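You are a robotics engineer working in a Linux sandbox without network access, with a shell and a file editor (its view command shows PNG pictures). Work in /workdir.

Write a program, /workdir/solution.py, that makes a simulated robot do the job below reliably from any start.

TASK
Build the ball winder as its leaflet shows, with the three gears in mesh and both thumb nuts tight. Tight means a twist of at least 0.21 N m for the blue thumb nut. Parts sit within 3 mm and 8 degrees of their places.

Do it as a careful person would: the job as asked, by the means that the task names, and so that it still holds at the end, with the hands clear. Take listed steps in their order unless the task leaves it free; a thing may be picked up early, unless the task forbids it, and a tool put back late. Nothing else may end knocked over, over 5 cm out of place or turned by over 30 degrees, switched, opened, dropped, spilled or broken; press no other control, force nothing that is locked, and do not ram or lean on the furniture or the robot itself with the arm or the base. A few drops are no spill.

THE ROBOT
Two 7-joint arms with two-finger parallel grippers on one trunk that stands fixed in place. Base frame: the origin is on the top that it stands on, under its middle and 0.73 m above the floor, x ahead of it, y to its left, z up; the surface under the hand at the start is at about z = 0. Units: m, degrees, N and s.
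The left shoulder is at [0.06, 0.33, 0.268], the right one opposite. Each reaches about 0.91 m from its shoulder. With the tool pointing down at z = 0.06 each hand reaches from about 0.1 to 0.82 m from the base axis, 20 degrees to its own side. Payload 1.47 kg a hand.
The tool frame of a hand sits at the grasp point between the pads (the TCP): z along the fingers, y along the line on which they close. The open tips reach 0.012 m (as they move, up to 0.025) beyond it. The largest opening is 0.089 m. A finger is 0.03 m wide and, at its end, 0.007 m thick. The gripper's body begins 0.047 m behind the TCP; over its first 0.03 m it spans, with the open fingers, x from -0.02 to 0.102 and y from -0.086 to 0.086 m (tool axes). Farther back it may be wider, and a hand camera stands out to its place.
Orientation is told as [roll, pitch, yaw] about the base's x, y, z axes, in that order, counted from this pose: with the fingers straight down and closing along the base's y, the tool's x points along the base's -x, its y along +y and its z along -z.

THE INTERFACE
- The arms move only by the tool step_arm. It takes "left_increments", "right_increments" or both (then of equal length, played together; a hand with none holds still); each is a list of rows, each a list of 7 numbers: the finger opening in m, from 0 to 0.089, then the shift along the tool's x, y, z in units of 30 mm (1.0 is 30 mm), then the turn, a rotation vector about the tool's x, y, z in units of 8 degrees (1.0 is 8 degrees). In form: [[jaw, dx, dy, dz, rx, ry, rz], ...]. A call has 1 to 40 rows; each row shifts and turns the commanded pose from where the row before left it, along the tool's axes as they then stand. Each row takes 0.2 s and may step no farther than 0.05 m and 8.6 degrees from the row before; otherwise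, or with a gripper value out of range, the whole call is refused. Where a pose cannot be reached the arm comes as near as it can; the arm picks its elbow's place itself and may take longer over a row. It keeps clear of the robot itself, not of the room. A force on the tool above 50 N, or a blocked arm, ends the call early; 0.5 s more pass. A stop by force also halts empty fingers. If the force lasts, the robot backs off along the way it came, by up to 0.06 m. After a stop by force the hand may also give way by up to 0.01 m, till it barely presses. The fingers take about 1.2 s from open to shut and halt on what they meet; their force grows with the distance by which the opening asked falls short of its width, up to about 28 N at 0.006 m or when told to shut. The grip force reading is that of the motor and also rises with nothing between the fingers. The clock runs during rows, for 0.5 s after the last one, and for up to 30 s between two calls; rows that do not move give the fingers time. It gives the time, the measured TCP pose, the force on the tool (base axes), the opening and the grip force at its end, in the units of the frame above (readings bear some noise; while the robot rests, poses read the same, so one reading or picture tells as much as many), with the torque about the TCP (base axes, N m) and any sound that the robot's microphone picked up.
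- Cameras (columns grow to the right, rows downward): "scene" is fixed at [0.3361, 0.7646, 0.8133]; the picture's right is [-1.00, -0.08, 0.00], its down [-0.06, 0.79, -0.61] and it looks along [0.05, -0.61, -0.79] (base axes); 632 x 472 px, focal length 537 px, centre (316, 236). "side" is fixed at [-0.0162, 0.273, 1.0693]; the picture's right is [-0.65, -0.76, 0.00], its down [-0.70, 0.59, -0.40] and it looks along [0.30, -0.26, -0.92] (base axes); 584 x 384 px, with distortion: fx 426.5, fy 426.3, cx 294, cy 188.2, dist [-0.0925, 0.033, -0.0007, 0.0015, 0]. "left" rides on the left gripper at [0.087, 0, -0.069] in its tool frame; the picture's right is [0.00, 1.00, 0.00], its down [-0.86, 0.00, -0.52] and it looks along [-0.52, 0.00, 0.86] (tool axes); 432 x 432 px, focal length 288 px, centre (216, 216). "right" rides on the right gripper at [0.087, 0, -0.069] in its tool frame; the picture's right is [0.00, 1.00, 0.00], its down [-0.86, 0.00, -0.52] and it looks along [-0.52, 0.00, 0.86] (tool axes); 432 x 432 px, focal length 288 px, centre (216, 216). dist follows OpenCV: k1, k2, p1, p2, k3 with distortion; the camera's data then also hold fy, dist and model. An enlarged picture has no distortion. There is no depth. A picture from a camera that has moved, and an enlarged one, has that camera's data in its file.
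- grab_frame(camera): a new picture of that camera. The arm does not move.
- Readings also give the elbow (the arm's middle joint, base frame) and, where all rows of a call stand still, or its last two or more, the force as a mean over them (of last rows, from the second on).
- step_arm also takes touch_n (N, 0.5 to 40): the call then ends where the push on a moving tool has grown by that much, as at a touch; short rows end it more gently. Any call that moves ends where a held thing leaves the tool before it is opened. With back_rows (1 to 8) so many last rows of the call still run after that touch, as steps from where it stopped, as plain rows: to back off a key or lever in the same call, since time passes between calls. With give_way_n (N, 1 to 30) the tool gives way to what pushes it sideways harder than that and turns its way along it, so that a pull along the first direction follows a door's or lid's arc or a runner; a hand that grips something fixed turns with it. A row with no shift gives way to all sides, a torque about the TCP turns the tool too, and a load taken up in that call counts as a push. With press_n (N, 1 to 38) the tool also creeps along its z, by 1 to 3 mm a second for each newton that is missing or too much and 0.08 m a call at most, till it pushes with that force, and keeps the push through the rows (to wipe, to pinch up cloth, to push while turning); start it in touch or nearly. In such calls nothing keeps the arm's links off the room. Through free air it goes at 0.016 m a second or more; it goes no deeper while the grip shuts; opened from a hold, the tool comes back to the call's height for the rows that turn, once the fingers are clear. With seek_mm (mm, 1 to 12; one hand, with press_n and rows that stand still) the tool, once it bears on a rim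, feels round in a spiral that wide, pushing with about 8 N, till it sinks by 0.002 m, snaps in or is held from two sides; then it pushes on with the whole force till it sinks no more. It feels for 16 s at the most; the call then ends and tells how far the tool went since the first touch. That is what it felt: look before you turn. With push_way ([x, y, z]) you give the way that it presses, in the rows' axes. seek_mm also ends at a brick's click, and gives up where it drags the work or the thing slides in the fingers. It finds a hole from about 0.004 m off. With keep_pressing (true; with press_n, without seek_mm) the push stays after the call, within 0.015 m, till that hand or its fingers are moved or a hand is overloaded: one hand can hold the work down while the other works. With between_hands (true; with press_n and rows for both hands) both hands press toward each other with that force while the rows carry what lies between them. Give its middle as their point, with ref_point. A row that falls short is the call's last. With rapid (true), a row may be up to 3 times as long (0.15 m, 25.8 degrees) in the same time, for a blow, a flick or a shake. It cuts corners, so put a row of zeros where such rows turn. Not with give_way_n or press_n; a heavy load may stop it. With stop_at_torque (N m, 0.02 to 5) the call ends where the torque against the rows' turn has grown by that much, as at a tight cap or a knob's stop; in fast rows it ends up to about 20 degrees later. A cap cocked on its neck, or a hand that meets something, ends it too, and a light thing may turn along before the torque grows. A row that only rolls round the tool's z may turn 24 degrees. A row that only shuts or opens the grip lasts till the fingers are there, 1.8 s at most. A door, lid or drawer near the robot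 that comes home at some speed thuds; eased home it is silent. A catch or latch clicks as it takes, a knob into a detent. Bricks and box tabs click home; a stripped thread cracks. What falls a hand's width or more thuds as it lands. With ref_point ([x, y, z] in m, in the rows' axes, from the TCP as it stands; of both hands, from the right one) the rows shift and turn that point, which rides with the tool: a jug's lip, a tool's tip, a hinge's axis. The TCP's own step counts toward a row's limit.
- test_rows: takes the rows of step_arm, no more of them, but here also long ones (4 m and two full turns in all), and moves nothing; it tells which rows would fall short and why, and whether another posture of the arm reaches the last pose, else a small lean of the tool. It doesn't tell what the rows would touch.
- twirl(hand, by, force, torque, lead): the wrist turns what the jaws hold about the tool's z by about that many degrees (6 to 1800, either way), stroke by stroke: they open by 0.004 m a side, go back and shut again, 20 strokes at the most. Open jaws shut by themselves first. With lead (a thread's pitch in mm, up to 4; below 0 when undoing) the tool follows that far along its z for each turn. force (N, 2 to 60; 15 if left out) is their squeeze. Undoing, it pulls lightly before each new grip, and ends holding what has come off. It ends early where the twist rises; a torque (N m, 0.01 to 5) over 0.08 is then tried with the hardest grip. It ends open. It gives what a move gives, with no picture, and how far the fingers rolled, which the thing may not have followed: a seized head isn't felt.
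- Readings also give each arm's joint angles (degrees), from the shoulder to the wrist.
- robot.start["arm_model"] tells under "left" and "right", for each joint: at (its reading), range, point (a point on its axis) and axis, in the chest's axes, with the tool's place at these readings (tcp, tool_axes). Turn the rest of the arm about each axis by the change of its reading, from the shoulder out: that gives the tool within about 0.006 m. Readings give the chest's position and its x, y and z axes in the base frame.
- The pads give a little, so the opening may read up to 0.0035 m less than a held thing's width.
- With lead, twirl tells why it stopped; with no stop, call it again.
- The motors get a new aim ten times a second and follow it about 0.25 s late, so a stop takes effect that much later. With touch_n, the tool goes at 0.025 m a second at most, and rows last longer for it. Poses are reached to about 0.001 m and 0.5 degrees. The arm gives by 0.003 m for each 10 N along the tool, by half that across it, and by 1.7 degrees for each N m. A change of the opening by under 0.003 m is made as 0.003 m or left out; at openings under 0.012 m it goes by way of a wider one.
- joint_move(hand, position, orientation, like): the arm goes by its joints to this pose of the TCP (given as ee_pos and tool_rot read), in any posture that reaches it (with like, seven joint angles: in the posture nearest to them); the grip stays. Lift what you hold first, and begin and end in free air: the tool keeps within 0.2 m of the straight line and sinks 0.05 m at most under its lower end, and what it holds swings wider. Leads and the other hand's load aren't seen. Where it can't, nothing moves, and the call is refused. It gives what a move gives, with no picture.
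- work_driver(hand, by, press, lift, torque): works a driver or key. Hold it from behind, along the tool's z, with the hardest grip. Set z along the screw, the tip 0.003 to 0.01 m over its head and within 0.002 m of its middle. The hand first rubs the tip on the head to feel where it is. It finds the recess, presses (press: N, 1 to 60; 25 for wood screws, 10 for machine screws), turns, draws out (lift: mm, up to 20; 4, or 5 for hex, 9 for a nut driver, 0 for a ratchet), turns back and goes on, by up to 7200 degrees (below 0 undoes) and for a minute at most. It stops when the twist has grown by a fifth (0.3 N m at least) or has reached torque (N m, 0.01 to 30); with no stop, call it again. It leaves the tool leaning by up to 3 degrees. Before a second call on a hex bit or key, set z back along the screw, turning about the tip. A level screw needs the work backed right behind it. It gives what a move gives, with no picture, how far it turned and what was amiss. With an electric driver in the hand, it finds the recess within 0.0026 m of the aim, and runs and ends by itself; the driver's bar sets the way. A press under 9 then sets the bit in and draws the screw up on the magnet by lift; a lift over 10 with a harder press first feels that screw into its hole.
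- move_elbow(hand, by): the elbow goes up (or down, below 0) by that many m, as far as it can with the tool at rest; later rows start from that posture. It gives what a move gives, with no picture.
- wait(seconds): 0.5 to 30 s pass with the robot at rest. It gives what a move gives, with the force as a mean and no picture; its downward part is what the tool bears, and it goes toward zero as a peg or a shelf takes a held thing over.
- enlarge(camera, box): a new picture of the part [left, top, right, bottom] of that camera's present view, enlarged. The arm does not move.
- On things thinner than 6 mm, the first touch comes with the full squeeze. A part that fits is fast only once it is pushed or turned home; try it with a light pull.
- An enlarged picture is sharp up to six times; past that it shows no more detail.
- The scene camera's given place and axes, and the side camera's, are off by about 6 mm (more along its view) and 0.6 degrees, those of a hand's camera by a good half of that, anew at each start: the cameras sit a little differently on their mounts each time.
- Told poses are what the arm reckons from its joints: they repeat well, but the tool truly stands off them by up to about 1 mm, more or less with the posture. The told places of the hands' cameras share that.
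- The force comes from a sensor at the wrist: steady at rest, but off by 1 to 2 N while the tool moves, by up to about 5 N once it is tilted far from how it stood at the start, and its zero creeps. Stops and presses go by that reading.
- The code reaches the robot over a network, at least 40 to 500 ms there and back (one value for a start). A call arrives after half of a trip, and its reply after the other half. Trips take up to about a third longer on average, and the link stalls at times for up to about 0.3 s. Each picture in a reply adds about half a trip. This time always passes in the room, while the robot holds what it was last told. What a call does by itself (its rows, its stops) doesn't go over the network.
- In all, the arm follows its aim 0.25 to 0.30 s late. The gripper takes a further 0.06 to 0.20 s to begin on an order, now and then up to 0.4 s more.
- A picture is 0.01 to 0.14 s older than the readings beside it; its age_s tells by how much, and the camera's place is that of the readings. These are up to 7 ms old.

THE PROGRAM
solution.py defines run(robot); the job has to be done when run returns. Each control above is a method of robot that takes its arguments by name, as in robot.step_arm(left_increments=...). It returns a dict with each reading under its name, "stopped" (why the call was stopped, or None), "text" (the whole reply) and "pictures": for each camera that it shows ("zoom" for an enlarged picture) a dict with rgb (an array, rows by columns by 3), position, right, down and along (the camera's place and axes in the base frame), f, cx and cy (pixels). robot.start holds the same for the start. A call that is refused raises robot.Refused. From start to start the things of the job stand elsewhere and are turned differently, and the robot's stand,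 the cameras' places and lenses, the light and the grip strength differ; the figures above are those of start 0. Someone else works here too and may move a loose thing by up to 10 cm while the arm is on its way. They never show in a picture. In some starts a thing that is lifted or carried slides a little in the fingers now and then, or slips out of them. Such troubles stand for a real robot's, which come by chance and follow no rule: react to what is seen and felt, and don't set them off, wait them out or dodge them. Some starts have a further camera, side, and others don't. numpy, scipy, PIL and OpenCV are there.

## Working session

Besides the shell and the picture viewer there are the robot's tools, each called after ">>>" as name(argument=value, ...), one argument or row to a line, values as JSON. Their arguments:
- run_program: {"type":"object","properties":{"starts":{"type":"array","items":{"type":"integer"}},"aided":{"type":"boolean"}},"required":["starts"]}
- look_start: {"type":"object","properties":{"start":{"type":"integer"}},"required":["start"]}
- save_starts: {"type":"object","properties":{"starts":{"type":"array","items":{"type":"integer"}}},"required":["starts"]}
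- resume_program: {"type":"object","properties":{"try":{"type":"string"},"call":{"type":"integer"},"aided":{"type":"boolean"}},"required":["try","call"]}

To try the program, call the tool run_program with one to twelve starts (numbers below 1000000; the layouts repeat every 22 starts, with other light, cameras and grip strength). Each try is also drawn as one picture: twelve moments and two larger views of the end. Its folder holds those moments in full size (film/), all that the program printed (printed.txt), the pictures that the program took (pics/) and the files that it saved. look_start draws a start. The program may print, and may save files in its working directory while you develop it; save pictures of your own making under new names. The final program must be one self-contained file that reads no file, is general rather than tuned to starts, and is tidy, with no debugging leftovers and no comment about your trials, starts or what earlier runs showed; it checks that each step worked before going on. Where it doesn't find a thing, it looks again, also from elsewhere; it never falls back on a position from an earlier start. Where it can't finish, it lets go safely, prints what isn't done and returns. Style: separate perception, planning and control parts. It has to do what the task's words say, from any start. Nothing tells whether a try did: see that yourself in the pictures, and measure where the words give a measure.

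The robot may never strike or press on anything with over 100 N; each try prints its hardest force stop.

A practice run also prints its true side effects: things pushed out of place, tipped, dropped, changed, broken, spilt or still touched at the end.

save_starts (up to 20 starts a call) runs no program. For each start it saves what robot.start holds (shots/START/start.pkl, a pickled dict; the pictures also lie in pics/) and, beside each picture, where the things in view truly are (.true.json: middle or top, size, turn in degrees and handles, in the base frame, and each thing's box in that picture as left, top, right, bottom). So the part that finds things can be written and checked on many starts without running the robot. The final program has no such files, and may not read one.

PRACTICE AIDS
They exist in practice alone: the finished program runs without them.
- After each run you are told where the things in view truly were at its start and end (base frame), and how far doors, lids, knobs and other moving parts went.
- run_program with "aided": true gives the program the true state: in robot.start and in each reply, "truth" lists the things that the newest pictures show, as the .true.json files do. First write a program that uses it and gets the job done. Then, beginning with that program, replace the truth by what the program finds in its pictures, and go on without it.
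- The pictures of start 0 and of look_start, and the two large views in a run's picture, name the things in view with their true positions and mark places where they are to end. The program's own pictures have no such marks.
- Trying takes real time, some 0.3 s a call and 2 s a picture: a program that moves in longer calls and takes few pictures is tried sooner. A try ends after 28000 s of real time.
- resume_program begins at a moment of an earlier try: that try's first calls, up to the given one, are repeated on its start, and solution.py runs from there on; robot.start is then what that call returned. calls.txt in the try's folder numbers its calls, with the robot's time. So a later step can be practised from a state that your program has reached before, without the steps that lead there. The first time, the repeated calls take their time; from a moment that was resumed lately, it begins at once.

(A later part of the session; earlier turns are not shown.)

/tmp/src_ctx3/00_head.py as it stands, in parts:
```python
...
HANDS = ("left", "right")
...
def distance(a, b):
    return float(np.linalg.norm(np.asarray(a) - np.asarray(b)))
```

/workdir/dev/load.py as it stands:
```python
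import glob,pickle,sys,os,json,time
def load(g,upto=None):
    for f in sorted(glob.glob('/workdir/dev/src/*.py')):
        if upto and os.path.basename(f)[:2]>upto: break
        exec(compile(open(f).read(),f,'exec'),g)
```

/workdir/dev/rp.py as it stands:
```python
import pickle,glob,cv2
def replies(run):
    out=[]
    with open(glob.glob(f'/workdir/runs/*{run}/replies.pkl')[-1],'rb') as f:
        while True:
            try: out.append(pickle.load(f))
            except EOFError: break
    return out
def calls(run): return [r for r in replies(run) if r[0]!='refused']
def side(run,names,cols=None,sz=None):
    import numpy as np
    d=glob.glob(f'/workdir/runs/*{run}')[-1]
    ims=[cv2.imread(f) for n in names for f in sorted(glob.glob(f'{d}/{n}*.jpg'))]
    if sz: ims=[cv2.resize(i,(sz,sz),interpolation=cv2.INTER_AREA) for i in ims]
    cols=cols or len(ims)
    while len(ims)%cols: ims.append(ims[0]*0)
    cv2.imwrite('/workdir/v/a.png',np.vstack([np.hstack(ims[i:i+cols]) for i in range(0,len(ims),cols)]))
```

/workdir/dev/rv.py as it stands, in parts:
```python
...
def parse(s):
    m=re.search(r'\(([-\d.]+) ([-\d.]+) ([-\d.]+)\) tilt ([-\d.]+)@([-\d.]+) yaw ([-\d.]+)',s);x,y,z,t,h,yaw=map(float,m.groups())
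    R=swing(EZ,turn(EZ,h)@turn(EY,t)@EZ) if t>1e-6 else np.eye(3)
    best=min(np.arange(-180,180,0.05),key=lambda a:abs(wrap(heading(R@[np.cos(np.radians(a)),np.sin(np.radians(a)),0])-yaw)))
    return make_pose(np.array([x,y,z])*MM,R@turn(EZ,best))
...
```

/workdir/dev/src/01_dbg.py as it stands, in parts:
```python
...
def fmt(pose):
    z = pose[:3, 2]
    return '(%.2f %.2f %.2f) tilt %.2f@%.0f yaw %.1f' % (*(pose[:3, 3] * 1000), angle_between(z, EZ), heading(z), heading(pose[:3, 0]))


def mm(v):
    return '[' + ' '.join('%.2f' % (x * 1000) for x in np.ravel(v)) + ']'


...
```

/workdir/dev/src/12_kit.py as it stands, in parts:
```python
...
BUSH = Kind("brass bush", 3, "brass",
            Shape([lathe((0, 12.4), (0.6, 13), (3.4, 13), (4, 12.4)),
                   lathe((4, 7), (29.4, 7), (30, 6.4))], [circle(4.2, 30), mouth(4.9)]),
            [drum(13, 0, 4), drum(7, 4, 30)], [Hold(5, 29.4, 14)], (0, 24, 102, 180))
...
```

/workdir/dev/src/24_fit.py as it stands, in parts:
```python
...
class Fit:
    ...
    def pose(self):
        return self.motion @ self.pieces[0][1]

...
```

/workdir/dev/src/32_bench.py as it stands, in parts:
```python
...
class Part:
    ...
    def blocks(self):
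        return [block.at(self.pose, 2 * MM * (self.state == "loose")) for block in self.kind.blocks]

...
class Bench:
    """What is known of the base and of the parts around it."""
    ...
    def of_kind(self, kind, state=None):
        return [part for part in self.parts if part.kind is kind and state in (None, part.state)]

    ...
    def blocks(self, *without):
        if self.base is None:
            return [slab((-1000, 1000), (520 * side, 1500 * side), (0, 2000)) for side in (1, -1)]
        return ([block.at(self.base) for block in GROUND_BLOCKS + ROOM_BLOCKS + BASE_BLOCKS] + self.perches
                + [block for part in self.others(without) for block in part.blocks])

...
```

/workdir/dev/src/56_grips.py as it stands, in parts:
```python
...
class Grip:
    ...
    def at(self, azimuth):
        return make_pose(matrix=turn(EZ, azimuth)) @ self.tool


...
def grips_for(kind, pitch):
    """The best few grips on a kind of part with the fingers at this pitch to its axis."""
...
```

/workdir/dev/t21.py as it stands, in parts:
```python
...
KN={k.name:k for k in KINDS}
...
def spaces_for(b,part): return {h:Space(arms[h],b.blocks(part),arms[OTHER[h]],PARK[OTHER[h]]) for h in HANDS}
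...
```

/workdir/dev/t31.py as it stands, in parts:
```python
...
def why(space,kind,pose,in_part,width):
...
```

```bash
cd /workdir; grep -v stock runs/021_start0/notes.txt | cut -c1-200 | sed -n 1,60p
```

```text
#37 calibrated left (344.58 39.19 30.06) tilt 0.10@106 yaw -0.0 (-0.54 -2.71 -1.76) tilt 0.38@-119 yaw -0.1
#86 calibrated right (344.92 40.07 29.02) tilt 0.05@75 yaw -0.2 (-1.86 -3.81 -6.96) tilt 0.14@74 yaw 0.3
#114 ===== bush on the spool axle
#119 plan bush on the spool axle left direct cost 3.1 (11.54 3.09 35.42) tilt 135.00@-165 yaw 15.0
#126 remeasure brass bush 1 score 0.86 0.86 support 0.85 0.85 (231.91 356.18 9.36) tilt 0.09@-15 yaw 0.0 -> (232.30 357.06 10.16) tilt 0.00@131 yaw 0.0 OK
#129 remeasure brass bush 2 score 0.84 0.76 support 0.84 0.83 (232.30 357.06 10.16) tilt 0.00@131 yaw 0.0 -> (232.05 357.26 10.16) tilt 0.00@113 yaw 0.0 OK
#132 gripped brass bush True opening 13.9 of 14.0 (16.66 -0.07 33.52) tilt 134.80@-180 yaw 20.8 F [0.9 0.1 0.6]
#135 in hand brass bush support 0.87 (0.27 0.43 -0.48) tilt 0.04@151 yaw 0.0
#140 sight support 0.75 [-0.12 0.11 1.16] sd [0.11 0.10 0.12]
#141 in hand brass bush support 0.83 (-0.03 0.10 -0.01) tilt 0.37@105 yaw 0.2
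#142 lined up (0.34 -0.23 31.65) tilt 0.29@99 yaw 0.0 F [0.6 0.5 0. ]
#143 slid (-0.10 -0.45 -0.45) tilt 0.36@100 yaw 0.1 dF [0. 0. 1.] stopped in row 20 (left hand): the force on the tool changed by as much as was asked; the commanded pose now lies on the row's line, a
#145 in hand brass bush support 0.83 (-0.11 -0.05 0.02) tilt 0.18@37 yaw 0.0
#145    left (-0.21 -0.50 -0.44) tilt 0.47@81 yaw 0.1
#150 seated brass bush 1 score 0.89 support 0.87 (-0.21 -0.17 1.07) tilt 0.18@143 yaw 0.0
#150 ===== bush on the idler axle
#160 study brass bush 3 score 0.86 support 0.83 (431.35 220.02 9.34) tilt 0.01@108 yaw 0.0 -> (430.71 220.12 9.95) tilt 0.08@101 yaw 0.0
#170 study brass bush 3 score 0.67 support 0.60 (431.36 220.16 9.30) tilt 0.06@38 yaw -0.0 -> (430.95 220.07 9.52) tilt 0.01@61 yaw -0.0
#170 TROUBLE there is no way to take the brass bush
#180 study brass bush 3 score 0.82 support 0.84 (430.71 220.12 9.95) tilt 0.08@101 yaw 0.0 -> (430.85 220.07 10.03) tilt 0.09@111 yaw 0.0
#189 study brass bush 3 score 0.72 support 0.67 (430.95 220.07 9.52) tilt 0.01@61 yaw -0.0 -> (430.65 219.95 10.12) tilt 0.19@135 yaw 0.0
#189 TROUBLE there is no way to take the brass bush
#199 study brass bush 3 score 0.73 support 0.68 (430.85 220.07 10.03) tilt 0.09@111 yaw 0.0 -> (430.75 220.27 10.22) tilt 0.24@82 yaw 0.0
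#206 study brass bush 3 score 0.73 support 0.68 (430.65 219.95 10.12) tilt 0.19@135 yaw 0.0 -> (430.78 220.19 9.58) tilt 0.16@124 yaw 0.0
#206 TROUBLE there is no way to take the brass bush
#216 study brass bush 3 score 0.81 support 0.82 (430.75 220.27 10.22) tilt 0.24@82 yaw 0.0 -> (430.66 220.22 10.12) tilt 0.12@125 yaw 0.0
#226 study brass bush 3 score 0.62 support 0.49 (430.78 220.19 9.58) tilt 0.16@124 yaw 0.0 -> (431.09 220.38 9.98) tilt 0.86@-177 yaw 0.0
#226 TROUBLE there is no way to take the brass bush
#236 study brass bush 3 score 0.81 support 0.85 (430.66 220.22 10.12) tilt 0.12@125 yaw 0.0 -> (430.76 220.14 9.92) tilt 0.13@98 yaw 0.0
#243 study brass bush 3 score 0.81 support 0.87 (431.09 220.38 9.98) tilt 0.86@-177 yaw 0.0 -> (430.82 219.98 10.18) tilt 0.21@6 yaw 0.0
#243 TROUBLE there is no way to take the brass bush
#253 study brass bush 3 score 0.82 support 0.87 (430.76 220.14 9.92) tilt 0.13@98 yaw 0.0 -> (430.74 219.99 9.87) tilt 0.19@109 yaw 0.0
#262 study brass bush 3 score 0.80 support 0.84 (430.82 219.98 10.18) tilt 0.21@6 yaw 0.0 -> (430.93 220.15 10.23) tilt 0.21@108 yaw 0.0
#262 TROUBLE there is no way to take the brass bush
#272 study brass bush 3 score 0.84 support 0.87 (430.74 219.99 9.87) tilt 0.19@109 yaw 0.0 -> (430.82 220.06 9.75) tilt 0.18@113 yaw 0.0
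#279 study brass bush 3 score 0.81 support 0.84 (430.93 220.15 10.23) tilt 0.21@108 yaw 0.0 -> (430.80 220.00 10.17) tilt 0.12@105 yaw 0.0
#279 TROUBLE there is no way to take the brass bush
#289 study brass bush 3 score 0.68 support 0.59 (430.82 220.06 9.75) tilt 0.18@113 yaw 0.0 -> (430.61 220.03 10.09) tilt 0.66@69 yaw 0.0
#297 study brass bush 3 score 0.83 support 0.86 (430.80 220.00 10.17) tilt 0.12@105 yaw 0.0 -> (430.85 220.12 10.23) tilt 0.12@71 yaw 0.0
#297 TROUBLE there is no way to take the brass bush
#307 study brass bush 3 score 0.85 support 0.96 (430.61 220.03 10.09) tilt 0.66@69 yaw 0.0 -> (430.54 219.93 9.78) tilt 0.07@-136 yaw -0.0
#316 study brass bush 3 score 0.80 support 0.84 (430.85 220.12 10.23) tilt 0.12@71 yaw 0.0 -> (430.82 220.21 10.24) tilt 0.15@65 yaw 0.0
#316 TROUBLE there is no way to take the brass bush
#326 study brass bush 3 score 0.67 support 0.57 (430.54 219.93 9.78) tilt 0.07@-136 yaw -0.0 -> (430.42 220.38 9.87) tilt 0.91@-5 yaw 0.0
#333 study brass bush 3 score 0.82 support 0.83 (430.82 220.21 10.24) tilt 0.15@65 yaw 0.0 -> (430.68 220.10 10.31) tilt 0.15@38 yaw 0.0
#333 TROUBLE there is no way to take the brass bush
#343 study brass bush 3 score 0.69 support 0.61 (430.42 220.38 9.87) tilt 0.91@-5 yaw 0.0 -> (430.59 220.13 9.96) tilt 0.06@7 yaw 0.0
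#352 study brass bush 3 score 0.80 support 0.82 (430.68 220.10 10.31) tilt 0.15@38 yaw 0.0 -> (430.81 220.08 10.23) tilt 0.13@66 yaw 0.0
#352 TROUBLE there is no way to take the brass bush
#362 study brass bush 3 score 0.86 support 0.94 (430.59 220.13 9.96) tilt 0.06@7 yaw 0.0 -> (430.70 220.19 9.94) tilt 0.42@-150 yaw -0.0
#369 study brass bush 3 score 0.67 support 0.56 (430.81 220.08 10.23) tilt 0.13@66 yaw 0.0 -> (430.72 220.11 10.01) tilt 0.18@49 yaw 0.0
#369 TROUBLE there is no way to take the brass bush
```

```bash
cd /workdir; awk '/thumb nut on the crank axle/{f=1} f' runs/021_start14/notes.txt | cut -c1-180 | sed -n 1,75p
```

```text
#514 ===== thumb nut on the crank axle
#518 plan thumb nut on the crank axle right direct cost 0.7 (0.00 0.00 33.34) tilt 180.00@0 yaw 180.0
#527 remeasure thumb nut 1 score 0.85 0.88 support 0.76 0.81 (175.16 138.83 3.34) tilt 0.04@179 yaw 0.0 -> (177.96 139.33 1.42) tilt 15.92@-168 yaw -0.6 OK
#530 remeasure thumb nut 2 score 0.79 0.74 support 0.73 0.70 (177.96 139.33 1.42) tilt 15.92@-168 yaw -0.6 -> (176.55 138.29 1.80) tilt 12.05@-179 yaw -0.5 OK
#533 gripped thumb nut True opening 28.8 of 29.0 (-0.05 -0.04 33.02) tilt 179.82@32 yaw -179.9 F [-0.2 -0.8 -0.3]
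#536 in hand thumb nut support 0.75 (-0.74 0.20 -0.36) tilt 0.39@98 yaw -0.0
#545 sight support 0.64 [-0.22 0.35 0.22] sd [0.08 0.06 0.14]
#546 in hand thumb nut support 0.78 (0.02 0.04 -0.15) tilt 0.12@-40 yaw -0.0
#547 lined up (-0.02 -0.26 15.56) tilt 0.29@61 yaw -0.0 F [ 0.1 -0.3 -0.6]
#548 slid (0.20 -0.27 11.16) tilt 0.29@61 yaw -0.0 dF [-0.9 -0.1  0.9] stopped in row 9 (right hand): the force on the tool changed by as much as was asked; the commanded pose now 
#549 sought (0.35 1.02 5.96) tilt 0.51@136 yaw 0.8 dF [0.1 3.2 8.2] None
#551 in hand thumb nut support 0.74 (-0.08 0.09 0.46) tilt 0.65@-49 yaw 0.0
#551    left (0.18 1.10 6.41) tilt 0.08@-28 yaw 0.8
#552 twirl (-0.01 1.18 4.32) tilt 1.25@-82 yaw 0.4 None
#554 twirl (-0.43 0.78 1.11) tilt 0.15@155 yaw 0.7 None
#556 twirl (-0.21 0.32 -0.10) tilt 0.54@175 yaw 44.1 the twist at the wrist rose to the torque asked for
#561 seated thumb nut 1 score 0.82 support 0.83 (-0.23 0.00 -0.01) tilt 0.65@29 yaw -0.0
#561 ===== crank grip
#563 plan crank grip left direct cost 0.1 (0.00 0.00 39.00) tilt 180.00@0 yaw -150.0
#567 POSTURE [ 12.   2.   5. 112.   2.  68. -68.] [  2.   2.  15. 112.   1.  68. -68.]
#572 remeasure crank grip 1 score 0.70 0.79 support 0.62 0.83 (524.81 94.03 9.23) tilt 0.09@165 yaw 0.0 -> (524.03 94.01 9.29) tilt 0.00@-126 yaw 0.0 OK
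#575 remeasure crank grip 2 score 0.81 0.82 support 0.83 0.83 (524.03 94.01 9.29) tilt 0.00@-126 yaw 0.0 -> (524.02 94.24 9.29) tilt 0.00@-143 yaw 0.0 OK
#578 gripped crank grip True opening 22.0 of 22.0 (-0.37 0.65 39.11) tilt 179.86@135 yaw -150.0 F [0.1 1.1 0.2]
#581 in hand crank grip support 0.78 (0.10 -0.58 -1.37) tilt 0.22@33 yaw 0.0
#587 sight support 0.71 [0.12 0.84 0.11] sd [0.09 0.09 0.18]
#590 mate crank gear support 0.77 seen 763 (0.04 0.08 -0.09) tilt 0.26@180 yaw -0.2
#593 in hand crank grip support 0.79 (0.02 0.06 -0.02) tilt 0.08@-66 yaw 0.0
#594 lined up (-0.53 -0.43 42.08) tilt 0.18@-12 yaw 0.0 F [ 0.4  0.9 -0.5]
#595 slid (-0.08 -0.16 36.68) tilt 0.18@-12 yaw -0.1 dF [ 0.  -0.4  0.5] stopped in row 9 (left hand): the force on the tool changed by as much as was asked; the commanded pose now
#596 sought (0.96 -0.65 -2.52) tilt 0.44@71 yaw 0.6 dF [-0.7  0.7  8.3] None
#598 in hand crank grip support 0.62 (-0.28 -0.29 0.29) tilt 2.00@33 yaw -0.0
#598    left (0.73 -1.02 -2.22) tilt 2.37@40 yaw 0.6
#601 MISS [-1.83 1.23 -3.88]
#605 seated crank grip 1 score 0.52 support 0.69 (0.53 -1.51 0.15) tilt 0.14@59 yaw -0.0
#605 ===== spool head
#609 plan spool head right direct cost 5.1 (-8.16 0.00 38.56) tilt 150.00@0 yaw 180.0
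#618 remeasure spool head 1 score 0.87 0.87 support 0.90 0.89 (196.57 -230.03 8.97) tilt 0.13@46 yaw 151.5 -> (196.61 -230.29 9.00) tilt 0.00@154 yaw 151.6 OK
#621 remeasure spool head 2 score 0.84 0.81 support 0.89 0.88 (196.61 -230.29 9.00) tilt 0.00@154 yaw 151.6 -> (196.24 -230.14 9.00) tilt 0.00@76 yaw 151.6 OK
#624 gripped spool head True opening 37.9 of 38.0 (12.54 0.46 37.81) tilt 149.90@-180 yaw 180.0 F [-1.4  1.7  0.5]
#627 in hand spool head support 0.86 (0.57 -0.14 -0.83) tilt 0.11@-16 yaw -0.1
#631 REFUSED joint_move it found no way there; nothing moved
#638 sight support 0.62 [0.46 -0.36 -0.15] sd [0.08 0.13 0.11]
#641 mate spool gear support 0.78 seen 199 (-0.31 0.25 -0.17) tilt 0.25@88 yaw -0.2
#644 in hand spool head support 0.82 (-0.19 0.02 -0.15) tilt 0.25@5 yaw 0.0
#645 lined up (0.17 0.18 18.51) tilt 0.13@26 yaw -0.0 F [ 0.7  0.3 -1.3]
#646 slid (0.13 -0.54 4.21) tilt 0.13@26 yaw -0.0 dF [-0.6  0.   0.7] stopped in row 13 (right hand): the force on the tool changed by as much as was asked; the commanded pose now 
#647 sought (-1.27 0.11 4.31) tilt 0.12@23 yaw -1.0 dF [-4.3 -1.7  8.6] None
#648 pushed (-1.39 0.52 4.16) tilt 0.37@142 yaw -0.1 dF [-6.9 -5.  21.3] None
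#650 in hand spool head support 0.58 (7.74 -0.17 3.04) tilt 7.48@179 yaw -0.0
#650    left (6.27 0.42 7.22) tilt 7.67@177 yaw -0.2
#652 MISS [0.52 -2.01 -7.98]
#658 sight support 0.51 [0.53 -0.26 -0.07] sd [0.08 0.12 0.14]
#661 mate spool gear support 0.78 seen 221 (-0.59 0.57 -0.38) tilt 0.16@86 yaw -1.0
#664 in hand spool head support 0.79 (-8.11 0.08 -1.88) tilt 7.30@-0 yaw 0.1
#665 lined up (-0.91 0.33 19.03) tilt 0.30@42 yaw 0.1 F [ 0.3  0.3 -1.7]
#666 slid (-0.40 0.24 4.15) tilt 0.19@-49 yaw 0.0 dF [0.  0.2 1.5] stopped in row 12 (right hand): the force on the tool changed by as much as was asked; the commanded pose now lie
#667 sought (0.78 -1.49 4.67) tilt 1.24@-50 yaw -0.8 dF [0.3 1.1 1.5] stopped in row 5 (right hand): it sank and bears again, or is held from two sides; the commanded pose is now t
#668 pushed (0.08 -0.85 4.05) tilt 0.78@-74 yaw -0.8 dF [-4.  -3.4 22.1] None
#670 in hand spool head support 0.52 (0.84 -0.09 0.51) tilt 0.93@160 yaw 0.1
#670    left (0.64 -0.66 4.54) tilt 0.70@-143 yaw -0.8
#672 MISS [-1.07 -1.44 -7.76]
#678 sight support 0.57 [0.68 -0.78 -0.41] sd [0.08 0.13 0.12]
#681 mate spool gear support 0.77 seen 203 (-0.06 0.34 -0.03) tilt 0.21@91 yaw -1.4
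#684 in hand spool head support 0.85 (-0.65 -0.01 -0.18) tilt 0.55@-1 yaw -0.1
#685 lined up (-0.19 1.07 18.43) tilt 0.21@-75 yaw 0.2 F [ 0.6  0.1 -1.6]
#686 slid (0.18 0.49 4.33) tilt 0.21@-75 yaw 0.3 dF [-0.4  0.2  1.8] stopped in row 12 (right hand): the force on the tool changed by as much as was asked; the commanded pose now l
#687 sought (0.25 -1.92 4.42) tilt 0.66@-78 yaw -1.2 dF [ 5.9 -1.3  5.9] None
#688 pushed (-0.46 -1.75 3.96) tilt 0.41@-113 yaw -1.2 dF [ 1.3 -4.1 21.3] None
#690 in hand spool head support 0.51 (1.44 -0.03 0.50) tilt 1.27@-179 yaw -0.0
#690    left (0.78 -1.82 4.46) tilt 1.47@-166 yaw -1.3
#692 MISS [-1.78 -0.82 -8.94]
#694 TROUBLE the spool head does not go on
#702 in hand spool head support 0.85 (-1.21 0.12 -2.53) tilt 1.78@-7 yaw 0.0
#704 set down spool head (367.32 265.69 9.00) tilt 0.00@0 yaw 105.0 (367.62 266.15 8.55) tilt 0.07@150 yaw 104.8 stopped in row 12 (right hand): the force on the tool changed by as
#709 plan spool head left direct cost 1.9 (0.00 0.00 65.82) tilt 180.00@0 yaw 180.0
```

```bash
cd /workdir/dev; grep stock ../runs/021_start0/notes.txt; cat > t32.py <<'EOF'
from t31 import *
import rv,re
def stock_bench(run):
    notes=open(glob.glob(f'/workdir/runs/*{run}/notes.txt')[-1]).read().splitlines()
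    b=Bench();b.base=pickle.load(open(glob.glob(f'/workdir/runs/*{run}/optics.pkl')[-1],'rb'))['right'][2]
    for l in notes:
        m=re.match(r'#\d+ stock (.*?) ([\d.]+) (\(.*)',l)
        if m and float(m[2])>0.3: b.parts.append(Part(KN[m[1]],rv.parse(m[3])))
    return b
def reasons(b,kind,xy):
    part=min(b.of_kind(kind),key=lambda p:distance(p.pose[:2,3]*1000,xy))
    sp=spaces_for(b,part);print('==',kind.name,fmt(part.pose))
    for pitch in range(-165,181,15):
        if abs(abs(pitch)-part.tilt)<66:
            print(pitch,len(grips_for(kind,pitch)),{h:dict(Counter(w for g in grips_for(kind,pitch) for a in g.azimuths for w in [why(sp[h],kind,part.pose,g.at(a),g.width)] if w)) for h in HANDS})
    return part,sp
if __name__=='__main__':
    b=stock_bench('021_start0')
    part,sp=reasons(b,BUSH,(431,220))
    for i,bl in enumerate(sp['left'].obstacles.blocks[:50]): print(i,mm(bl.pose[:3,3]),mm(bl.half))
EOF
python3 t32.py
```

```text
#114 stock crank gear 0.62 (336.08 286.08 9.56) tilt 0.04@-55 yaw 174.4 0.62
#114 stock spool disc 0.79 (484.27 -96.31 9.36) tilt 0.22@141 yaw 0.0 0.79
#114 stock idler gear 0.66 (419.55 477.28 7.15) tilt 13.34@89 yaw 20.6 0.66
#114 stock spool gear 0.53 (502.58 202.93 8.74) tilt 0.31@-174 yaw 38.2 0.53
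#114 stock washer 0.77 (225.01 129.50 17.52) tilt 0.05@-55 yaw 0.0 0.77 0.76
#114 stock washer 0.76 (224.95 69.42 17.53) tilt 0.06@-30 yaw 0.0 0.77 0.76
#114 stock thumb nut 0.79 (499.01 100.95 9.23) tilt 0.01@-143 yaw -0.0 0.79 0.79
#114 stock thumb nut 0.79 (503.94 50.07 9.28) tilt 0.01@20 yaw -0.0 0.79 0.79
#114 stock brass bush 0.78 (431.35 220.02 9.34) tilt 0.01@108 yaw 0.0 0.78 0.72 0.71 0.41
#114 stock brass bush 0.72 (431.36 220.16 9.30) tilt 0.06@38 yaw -0.0 0.78 0.72 0.71 0.41
#114 stock brass bush 0.71 (231.91 356.18 9.36) tilt 0.09@-15 yaw 0.0 0.78 0.72 0.71 0.41
#114 stock spool head 0.74 (195.61 -272.89 9.02) tilt 0.37@13 yaw 131.3 0.74
#114 stock winding spool 0.63 (264.34 -373.89 9.35) tilt 0.24@57 yaw -0.0 0.63
#114 stock crank grip 0.56 (474.42 397.49 9.23) tilt 0.19@-157 yaw -0.0 0.56
#114 stock tension post 0.55 (427.25 -244.01 9.33) tilt 0.15@126 yaw 0.0 0.55 0.46
#114 stock tension post 0.46 (174.83 98.28 0.11) tilt 0.06@-98 yaw -0.0 0.55 0.46
#114 stock wooden stand 0.67 (244.23 -269.99 9.37) tilt 0.11@-2 yaw -0.7 0.67 0.66
#114 stock wooden stand 0.66 (244.13 -199.99 9.43) tilt 0.10@33 yaw -0.6 0.67 0.66
#114 stock yarn guide 0.44 (334.85 -339.30 11.36) tilt 0.08@-68 yaw 89.2 0.44 0.13
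== brass bush (431.35 220.02 9.34) tilt 0.01@108 yaw 0.00
-60 9 {'left': {'hit0': 216}, 'right': {'hit0': 216}}
-45 9 {'left': {'hit29': 135, 'hit5': 40, 'hit25': 9, 'hit4': 3, 'hit13': 11, 'hit14': 18}, 'right': {'hit29': 135, 'hit5': 40, 'hit25': 9, 'hit4': 3, 'hit13': 11, 'hit14': 18}}
-30 9 {'left': {'hit29': 216}, 'right': {'hit29': 216}}
-15 3 {'left': {'hit29': 72}, 'right': {'hit29': 72}}
0 3 {'left': {'hit29': 72}, 'right': {'hit29': 72}}
15 3 {'left': {'hit29': 72}, 'right': {'hit29': 72}}
30 9 {'left': {'hit29': 216}, 'right': {'hit29': 216}}
45 9 {'left': {'hit29': 216}, 'right': {'hit29': 216}}
60 9 {'left': {'hit4': 23, 'hit29': 151, 'hit15': 33, 'hit14': 7, 'hit10': 2}, 'right': {'hit4': 23, 'hit29': 151, 'hit15': 33, 'hit14': 7, 'hit10': 2}}
0 [477.41 39.63 -10.96] [292.50 430.00 20.05]
1 [344.89 39.96 -85.58] [1000.00 1000.00 85.40]
2 [1057.63 38.76 928.85] [287.50 1000.00 1100.00]
3 [341.96 -1014.10 930.00] [1000.00 445.00 1100.00]
4 [727.93 38.97 91.43] [100.00 212.00 156.00]
5 [344.92 40.06 19.02] [70.00 145.00 10.00]
6 [419.36 39.83 12.60] [3.95 87.20 3.60]
7 [270.46 40.28 12.64] [3.95 87.20 3.60]
8 [345.36 189.50 12.48] [42.10 3.95 3.60]
9 [344.46 -109.40 12.76] [42.10 3.95 3.60]
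10 [355.19 111.91 52.15] [4.00 4.00 23.20]
11 [354.93 27.16 52.23] [4.00 4.00 23.20]
12 [354.77 -25.65 43.68] [4.00 4.00 14.60]
13 [336.08 286.08 15.56] [59.40 59.40 6.00]
14 [336.09 286.07 28.06] [16.00 16.00 6.50]
15 [376.90 282.06 41.54] [3.00 3.00 20.00]
16 [484.26 -96.30 11.61] [40.00 40.00 2.25]
17 [484.23 -96.28 21.61] [11.00 11.00 7.75]
18 [419.57 478.66 12.99] [31.40 31.40 6.00]
19 [419.62 481.55 25.15] [14.00 14.00 6.50]
20 [502.55 202.93 14.74] [27.40 27.40 6.00]
21 [502.47 202.92 28.74] [12.00 12.00 8.00]
22 [225.01 129.50 19.02] [13.00 13.00 1.50]
23 [224.95 69.42 19.03] [13.00 13.00 1.50]
24 [499.01 100.95 12.23] [8.00 8.00 3.00]
25 [499.01 100.95 22.98] [15.00 15.00 7.75]
26 [503.94 50.07 12.28] [8.00 8.00 3.00]
27 [503.94 50.07 23.03] [15.00 15.00 7.75]
28 [431.36 220.16 11.30] [13.00 13.00 2.00]
29 [431.37 220.17 26.30] [7.00 7.00 13.00]
30 [231.91 356.18 11.36] [13.00 13.00 2.00]
31 [231.94 356.17 26.36] [7.00 7.00 13.00]
32 [195.77 -272.85 34.02] [19.00 19.00 25.00]
33 [197.87 -275.04 58.67] [21.00 19.00 7.00]
34 [188.04 -263.56 91.34] [4.00 4.00 29.00]
35 [264.43 -373.75 47.85] [16.00 16.00 38.50]
36 [474.40 397.48 15.48] [8.00 8.00 6.25]
37 [474.32 397.45 42.98] [11.00 11.00 21.25]
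38 [427.24 -243.99 16.83] [4.00 4.00 7.50]
39 [427.20 -243.94 42.33] [8.00 8.00 18.00]
40 [174.83 98.27 7.61] [4.00 4.00 7.50]
41 [174.83 98.25 33.11] [8.00 8.00 18.00]
42 [244.25 -269.99 17.87] [12.00 12.00 8.50]
43 [244.14 -199.98 17.93] [12.00 12.00 8.50]
44 [334.85 -339.31 18.86] [14.00 12.00 7.50]
45 [334.87 -339.34 41.36] [8.00 6.00 15.00]
46 [334.89 -339.41 93.86] [2.00 2.00 37.50]
47 [334.92 -339.47 139.36] [10.00 2.00 10.00]
48 [-90.00 0.00 450.00] [160.00 45.00 450.00]
49 [60.10 -330.10 267.90] [0.00 0.00 0.00]
```

```bash
cd /workdir/dev; python3 -c "
import cv2,numpy as np
im=cv2.imread('/workdir/v/leaf.png')
a=cv2.resize(im[230:430,850:1100],None,fx=3,fy=3,interpolation=cv2.INTER_CUBIC)
b=cv2.resize(im[440:640,600:850],None,fx=3,fy=3,interpolation=cv2.INTER_CUBIC)
cv2.imwrite('/workdir/v/b.png',np.hstack([a,b]))
import rp; rp.side('021_start14',['o0641','o0650','o0670','o0598'],4,400)"
```

```text
(no output)
```

View /workdir/v/b.png

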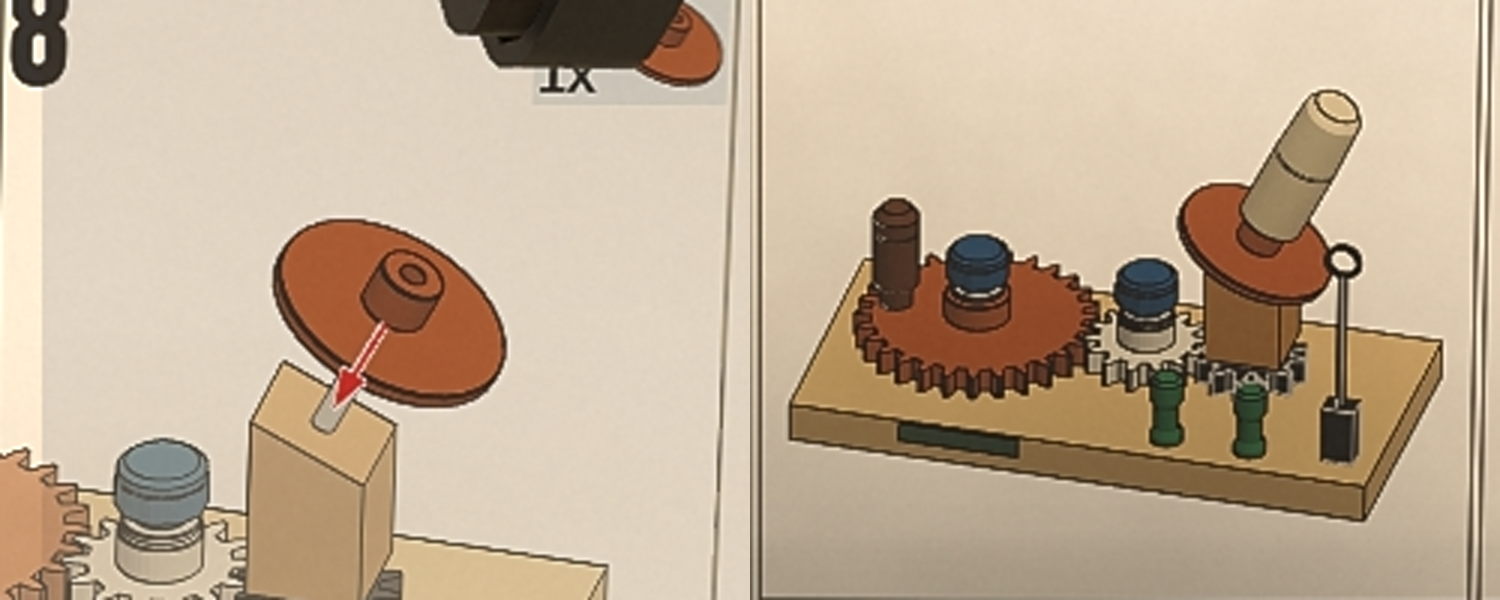

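View /workdir/v/a.png

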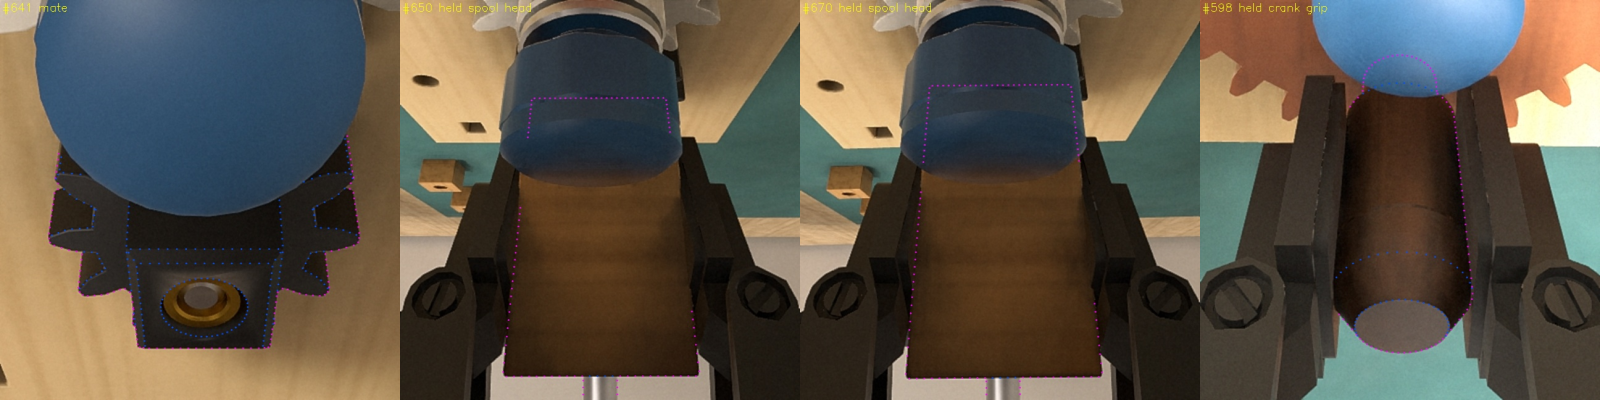

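```bash
cd /workdir; awk '/===== spool head/{f=1} f' runs/021_start17/notes.txt | cut -c1-170 | grep -v "sight\|mate\|remeasure" | sed -n 1,40p; grep -A1 "^#64[78] " runs/021_start14/trace.txt | cut -c1-500
```

```text
#659 ===== spool head
#663 plan spool head right direct cost 3.2 (-4.22 0.00 33.13) tilt 165.00@0 yaw 180.0
#678 gripped spool head True opening 37.8 of 38.0 (4.33 -0.27 33.55) tilt 164.80@180 yaw 180.0 F [ 0.1 -0.1  0.5]
#681 in hand spool head support 0.93 (-0.03 0.30 -0.24) tilt 0.03@5 yaw 0.2
#683 REFUSED joint_move it found no way there; nothing moved
#683 REFUSED joint_move it found no way there; nothing moved
#699 in hand spool head support 0.89 (-0.36 0.02 0.01) tilt 0.05@114 yaw 0.2
#700 lined up (0.27 -0.13 18.52) tilt 0.26@105 yaw -0.0 F [-0.1  0.3  0.2]
#701 slid (0.19 0.21 4.42) tilt 0.17@114 yaw 0.0 dF [0.  0.2 0.6] stopped in row 11 (right hand): the force on the tool changed by as much as was asked; the commanded pos
#702 sought (0.29 1.64 4.29) tilt 0.33@-9 yaw -1.0 dF [-0.5  2.2  5.8] None
#703 pushed (0.37 2.03 3.31) tilt 0.24@-83 yaw 0.0 dF [-5.  -0.4 18.3] None
#705 in hand spool head support 0.59 (-0.96 0.01 0.45) tilt 0.73@25 yaw 0.1
#705    left (-0.59 2.04 3.77) tilt 0.69@6 yaw 0.1
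#707 MISS [-1.56 -2.67 -8.33]
#719 in hand spool head support 0.81 (0.50 -0.03 0.76) tilt 0.56@178 yaw -0.1
#720 lined up (0.60 -0.07 18.62) tilt 0.16@145 yaw 0.0 F [-0.1  0.   0. ]
#721 slid (-0.28 0.47 4.81) tilt 0.13@-179 yaw 0.1 dF [0.2 0.5 1.2] stopped in row 11 (right hand): the force on the tool changed by as much as was asked; the commanded p
#722 sought (-1.29 -1.48 4.92) tilt 1.07@-88 yaw -0.9 dF [1.4 0.5 1. ] stopped in row 5 (right hand): it sank and bears again, or is held from two sides; the commanded po
#723 pushed (-1.99 -0.74 4.21) tilt 0.97@-88 yaw -0.9 dF [-2.8 -2.6 17.9] None
#725 in hand spool head support 0.60 (-0.34 0.52 -0.20) tilt 0.25@119 yaw 2.1
#725    left (-2.42 0.04 4.02) tilt 0.85@-96 yaw 1.2
#727 MISS [-0.96 -1.28 -7.78]
#739 in hand spool head support 0.84 (0.98 -0.43 0.18) tilt 0.86@-179 yaw -1.7
#740 lined up (0.32 -0.02 19.11) tilt 0.05@55 yaw 0.1 F [-0.2 -0.1  0.3]
#741 slid (0.18 0.40 4.40) tilt 0.19@46 yaw 0.1 dF [-0.2  0.1  1. ] stopped in row 13 (right hand): the force on the tool changed by as much as was asked; the commanded p
#742 sought (0.61 -0.32 4.42) tilt 0.17@-116 yaw 0.2 dF [-1.2 -1.2 13.9] None
#743 pushed (0.25 -0.01 4.21) tilt 0.16@-81 yaw 0.3 dF [-1.5 -1.3 16.1] None
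#745 in hand spool head support 0.67 (-0.83 -0.09 -0.00) tilt 0.46@-11 yaw -0.3
#745    left (-0.68 -0.01 4.21) tilt 0.53@-27 yaw 0.1
#747 MISS [-1.77 -1.76 -7.79]
#749 TROUBLE the spool head does not go on
#754 in hand spool head support 0.93 (1.11 -0.21 0.42) tilt 1.17@180 yaw -0.6
#756 set down spool head (429.59 -319.71 9.00) tilt 0.00@0 yaw 180.0 (429.32 -319.54 8.75) tilt 0.11@-36 yaw -179.9 stopped in row 10 (right hand): the force on the tool 
#759 plan spool head right direct cost 0.6 (0.00 0.00 65.82) tilt 180.00@0 yaw 180.0
#774 study spool head 3 score 0.88 support 0.87 (429.32 -319.54 9.00) tilt 0.00@0 yaw 180.0 -> (429.89 -319.35 9.26) tilt 0.09@103 yaw 179.9
#774 plan spool head right direct cost 0.6 (0.00 0.00 65.82) tilt 180.00@0 yaw 180.0
#787 gripped spool head True opening 37.8 of 38.0 (0.17 -0.23 66.61) tilt 179.86@45 yaw -179.9 F [ 0.  -0.2  1.1]
#790 in hand spool head support 0.86 (0.46 0.18 -0.12) tilt 0.10@-111 yaw 0.4
#801 in hand spool head support 0.82 (-0.12 0.04 -0.13) tilt 0.35@-9 yaw 0.0
#802 lined up (-0.15 0.20 19.13) tilt 0.29@-20 yaw 0.2 F [ 0.   0.1 -0.1]
#647 1376.5 step_arm right 5 {'press_n': 8, 'push_way': [0.5068077859536828, 0.00019792388195360582, 0.8620590634770123], 'seek_mm': 2} [356.10 -66.80 88.90] [0.0, -30.1, -91.3] F [-3.6, -1.4, 7.3] M [-0.14, 0.17, -0.03] jaw 0.0379 27.8 None 
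   TEXT right joints allow a turn about the tool's z of: [200.0, -180.0] | the right tool went since the first touch: [0.0007, 0.001, 0.0]
#648 1378.1 step_arm right 5 {'press_n': 20, 'push_way': [0.505120378687958, 0.0010755549238480881, 0.8630482293682896]} [356.50 -66.40 88.70] [-0.2, -30.5, -90.3] F [-6.2, -4.7, 20.0] M [-0.31, 0.26, -0.1] jaw 0.0379 28.2 None 
   TEXT right joints allow a turn about the tool's z of: [210.0, -180.0]
```

```bash
cd /workdir; for s in 6 14 17; do echo == $s; awk '/===== spool head/{exit} 1' runs/021_start$s/notes.txt | grep "TROUBLE\|search\|cand\|gone\|RECOVER\|STAGED\|UNSURE\|sought\|MISS\|on seat\|study" | cut -c1-170; done
```

```text
== 6
#152 sought (0.67 -0.19 -0.76) tilt 0.66@-8 yaw 0.5 dF [-0.2  0.7  1.2] stopped in row 5 (left hand): it sank and bears again, or is held from two sides; the commanded po
#534 sought (-1.20 1.28 -1.46) tilt 0.22@104 yaw 0.1 dF [-0.2  0.1  0.9] stopped in row 5 (left hand): it sank and bears again, or is held from two sides; the commanded p
== 14
#185 sought (-0.38 -0.20 -0.51) tilt 0.30@-56 yaw -1.0 dF [-1.9 -0.8 10.1] None
#190 MISS [0.16 1.96 -5.16]
#252 TROUBLE the crank gear slipped from the fingers
#252 search crank gear
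#264    candidate 0.66 (364.65 187.32 19.87) tilt 10.19@91 yaw -90.0
#275 study crank gear 3 score 0.86 support 0.81 (364.65 187.32 19.87) tilt 10.19@91 yaw -90.0 -> (364.58 187.41 19.69) tilt 10.29@90 yaw -90.0
#430 sought (-1.63 1.17 -4.95) tilt 0.08@117 yaw -0.7 dF [-1.3  1.1  6.5] None
#435 MISS [0.32 -2.67 -3.38]
#465 sought (1.66 1.04 -1.77) tilt 0.42@85 yaw 1.6 dF [ 0.1 -1.   8.5] None
#470 MISS [-1.57 -1.92 -4.70]
#502 sought (-0.90 -1.09 5.84) tilt 0.14@-157 yaw 0.8 dF [ 1.2 -0.1  8.1] None
#549 sought (0.35 1.02 5.96) tilt 0.51@136 yaw 0.8 dF [0.1 3.2 8.2] None
#596 sought (0.96 -0.65 -2.52) tilt 0.44@71 yaw 0.6 dF [-0.7  0.7  8.3] None
#601 MISS [-1.83 1.23 -3.88]
== 17
#187 sought (0.30 -0.02 -0.78) tilt 0.32@-17 yaw -0.4 dF [-1.8 -6.2 10. ] None
#192 MISS [-0.66 1.61 -3.55]
#259 TROUBLE the camera does not show how the crank gear is held
#291 study crank gear 3 score 0.82 support 0.85 (325.68 221.22 8.90) tilt 0.00@0 yaw 0.0 -> (326.38 220.12 8.70) tilt 0.08@134 yaw -2.7
#468 sought (-0.38 0.39 -0.96) tilt 0.22@7 yaw -0.1 dF [ 0.1 -0.2  0.9] stopped in row 5 (right hand): it sank and bears again, or is held from two sides; the commanded p
#505 sought (0.33 0.13 6.36) tilt 0.44@-172 yaw 0.4 dF [ 4.1 -4.3  8.4] None
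#520 plan thumb nut on the crank axle left STAGED cost 2.7 (-6.25 0.00 33.38) tilt 135.00@0 yaw 180.0
#533 study thumb nut 3 score 0.75 support 0.69 (181.55 -79.30 4.75) tilt 40.50@-180 yaw -180.0 -> (181.45 -78.58 7.55) tilt 39.23@179 yaw 180.0
#533 plan thumb nut on the crank axle left STAGED cost 2.3 (-1.09 0.29 34.01) tilt 150.00@-15 yaw 165.0
#582 study thumb nut 3 score 0.82 support 0.73 (365.88 160.70 9.30) tilt 0.00@0 yaw 150.0 -> (366.21 161.46 8.64) tilt 0.03@180 yaw 150.0
#606 sought (-0.63 1.57 6.39) tilt 0.32@-93 yaw 1.1 dF [-1.9 -3.2  8.6] None
```

```bash
cd /workdir; awk '/#802 lined/{f=1} f' runs/021_start17/notes.txt | cut -c1-170 | grep -v "sight\|mate\|remeasure\|candidate" | sed -n 1,30p | tail -22; grep -B3 -A3 "left the tool" runs/021_start17/trace.txt | cut -c1-330 | tail -12; grep -n "#25[0-9]\|#24[5-9]" runs/021_start17/notes.txt | cut -c1-200; sed -n '/===== washer on the idler/,/===== thumb/p' runs/021_start14/notes.txt | cut -c1-190
```

```text
#822 lined up (0.65 -0.06 18.95) tilt 0.16@-151 yaw 0.1 F [-0.1 -0.3 -0.2]
#823 slid (0.15 0.62 4.35) tilt 0.16@-151 yaw 0.1 dF [-0.4 -0.1  1.3] stopped in row 13 (right hand): the force on the tool changed by as much as was asked; the commanded
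#824 sought (0.60 1.14 3.66) tilt 0.90@-32 yaw -0.2 dF [1.6 6.  4.5] None
#825 pushed (0.63 1.89 3.05) tilt 0.46@-37 yaw 0.4 dF [-3.8  2.1 20.1] None
#827 in hand spool head support 0.84 (-0.28 -0.34 0.99) tilt 0.43@59 yaw -0.1
#827    left (0.36 1.55 4.04) tilt 0.59@9 yaw 0.3
#829 MISS [-3.10 -3.96 -10.96]
#841 in hand spool head support 0.85 (-0.88 0.53 0.03) tilt 1.20@-32 yaw 0.0
#842 lined up (-0.03 -0.00 18.43) tilt 0.17@87 yaw -0.1 F [ 0.  -0.1 -0.2]
#843 slid (-0.43 0.37 4.63) tilt 0.17@87 yaw 0.0 dF [-0.3  0.3  0.9] stopped in row 13 (right hand): the force on the tool changed by as much as was asked; the commanded 
#844 sought (0.90 -2.22 3.63) tilt 0.30@-130 yaw -0.5 dF [ 0.5 -1.2  8.8] None
#845 pushed (-0.98 -1.09 2.63) tilt 0.43@-89 yaw -0.4 dF [-1.3 -2.7 17.8] None
#847 in hand spool head support 0.84 (0.51 -0.14 1.82) tilt 0.57@155 yaw 0.2
#847    left (-0.69 -1.25 4.45) tilt 0.45@-155 yaw -0.3
#849 MISS [-2.49 -1.26 -9.25]
#851 TROUBLE the spool head does not go on
#855 in hand spool head support 0.90 (0.18 0.10 0.07) tilt 0.36@-167 yaw 0.1
#857 set down spool head (429.02 -317.59 9.00) tilt 0.00@0 yaw -150.0 (429.02 -317.49 8.77) tilt 0.11@87 yaw -149.8 stopped in row 10 (right hand): the force on the tool 
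#860 plan spool head right direct cost 0.6 (0.00 0.00 65.82) tilt 180.00@0 yaw 180.0
#875 study spool head 3 score 0.87 support 0.86 (429.02 -317.49 9.00) tilt 0.00@0 yaw -150.0 -> (429.45 -317.11 9.10) tilt 0.10@111 yaw -150.0
#875 plan spool head right direct cost 0.6 (0.00 0.00 65.82) tilt 180.00@0 yaw 180.0
#886 gripped spool head True opening 37.8 of 38.0 (-0.42 -0.28 67.41) tilt 179.90@-90 yaw -179.8 F [ 0.3 -0.2  0.3]
69:#247 remeasure crank gear 2 score 0.86 0.87 support 0.86 0.86 (350.64 210.13 8.79) tilt 0.00@124 yaw -90.0 -> (350.94 210.35 8.79) tilt 0.00@141 yaw -90.0 OK
70:#250 gripped crank gear True opening 30.4 of 32.0 (0.28 0.42 39.11) tilt 179.68@-108 yaw -75.0 F [-0.3 -1.4  2.1]
71:#253 in hand crank gear support 0.28 (1.90 0.74 -4.40) tilt 3.75@-111 yaw -1.6
72:#258 sight support 0.66 [-0.02 0.53 0.23] sd [0.08 0.13 0.22]
73:#259 in hand crank gear support 0.28 (1.99 1.00 -4.70) tilt 3.61@-111 yaw -1.7
74:#259 TROUBLE the camera does not show how the crank gear is held
#400 ===== washer on the idler axle
#402 plan washer on the idler axle right direct cost 1.8 (0.00 0.00 23.44) tilt 180.00@0 yaw -60.0
#408 remeasure washer 1 score 0.74 0.75 support 0.73 0.75 (225.94 80.46 17.38) tilt 0.03@1 yaw -0.0 -> (225.63 79.76 17.21) tilt 3.55@173 yaw 0.0 OK
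#411 remeasure washer 2 score 0.73 0.71 support 0.69 0.63 (225.63 79.76 17.21) tilt 3.55@173 yaw 0.0 -> (225.12 80.20 16.87) tilt 3.37@117 yaw -0.0 OK
#414 gripped washer True opening 25.2 of 26.0 (0.07 0.08 23.68) tilt 179.76@82 yaw -60.0 F [ 0.1 -0.2  0.2]
#417 in hand washer support 0.65 (-1.01 1.20 -1.60) tilt 1.91@-41 yaw 0.0
#426 sight support 0.56 [0.38 0.23 0.71] sd [0.05 0.07 0.12]
#427 in hand washer support 0.63 (-0.40 0.72 -0.88) tilt 0.95@-59 yaw 0.0
#428 lined up (-0.12 0.52 17.15) tilt 0.02@-53 yaw -0.1 F [ 0.1 -0.1 -0.3]
#429 slid (-0.78 0.56 8.56) tilt 0.47@-35 yaw -0.1 dF [1.5 0.  0. ] stopped in row 10 (right hand): the force on the tool changed by as much as was asked; the commanded pose now lies on the 
#430 sought (-1.63 1.17 -4.95) tilt 0.08@117 yaw -0.7 dF [-1.3  1.1  6.5] None
#432 in hand washer support 0.65 (1.27 -2.09 2.94) tilt 7.17@-68 yaw -0.7
#432    left (-0.39 -0.93 -2.01) tilt 7.10@-69 yaw -1.4
#435 MISS [0.32 -2.67 -3.38]
#439 seated washer 1 score 0.27 support 0.73 (-0.67 -0.12 0.27) tilt 0.76@-52 yaw 0.0
#439 ===== washer on the crank axle
#439 plan washer on the crank axle right direct cost 1.8 (0.00 0.00 23.44) tilt 180.00@0 yaw 180.0
#444 remeasure washer 1 score 0.77 0.76 support 0.72 0.71 (225.73 20.44 17.34) tilt 0.05@-1 yaw 0.0 -> (225.65 19.93 17.00) tilt 0.00@176 yaw 0.0 OK
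#447 remeasure washer 2 score 0.76 0.77 support 0.74 0.78 (225.65 19.93 17.00) tilt 0.00@176 yaw 0.0 -> (225.30 19.93 17.00) tilt 0.00@-138 yaw 0.0 OK
#450 gripped washer True opening 26.0 of 26.0 (-0.44 0.13 23.40) tilt 179.90@-0 yaw 179.8 F [0.  0.2 0. ]
#453 in hand washer support 0.89 (-0.73 0.15 -0.03) tilt 0.52@105 yaw -0.0
#461 sight support 0.63 [0.53 0.16 0.20] sd [0.07 0.06 0.12]
#462 in hand washer support 0.89 (0.17 0.01 -0.16) tilt 0.15@75 yaw 0.0
#463 lined up (0.29 0.24 17.23) tilt 0.28@156 yaw -0.0 F [ 0.  -0.3 -0.9]
#464 slid (0.58 -0.14 11.73) tilt 0.25@177 yaw -0.0 dF [0.3 0.5 0. ] stopped in row 9 (right hand): the force on the tool changed by as much as was asked; the commanded pose now lies on the 
#465 sought (1.66 1.04 -1.77) tilt 0.42@85 yaw 1.6 dF [ 0.1 -1.   8.5] None
#467 in hand washer support 0.74 (-0.26 0.01 0.18) tilt 1.76@-175 yaw -0.0
#467    left (1.39 1.04 -1.59) tilt 1.73@173 yaw 1.6
#470 MISS [-1.57 -1.92 -4.70]
#474 seated washer 1 score 0.81 support 0.83 (0.76 0.18 -0.23) tilt 0.43@70 yaw -0.0
#474 ===== thumb nut on the idler axle
```

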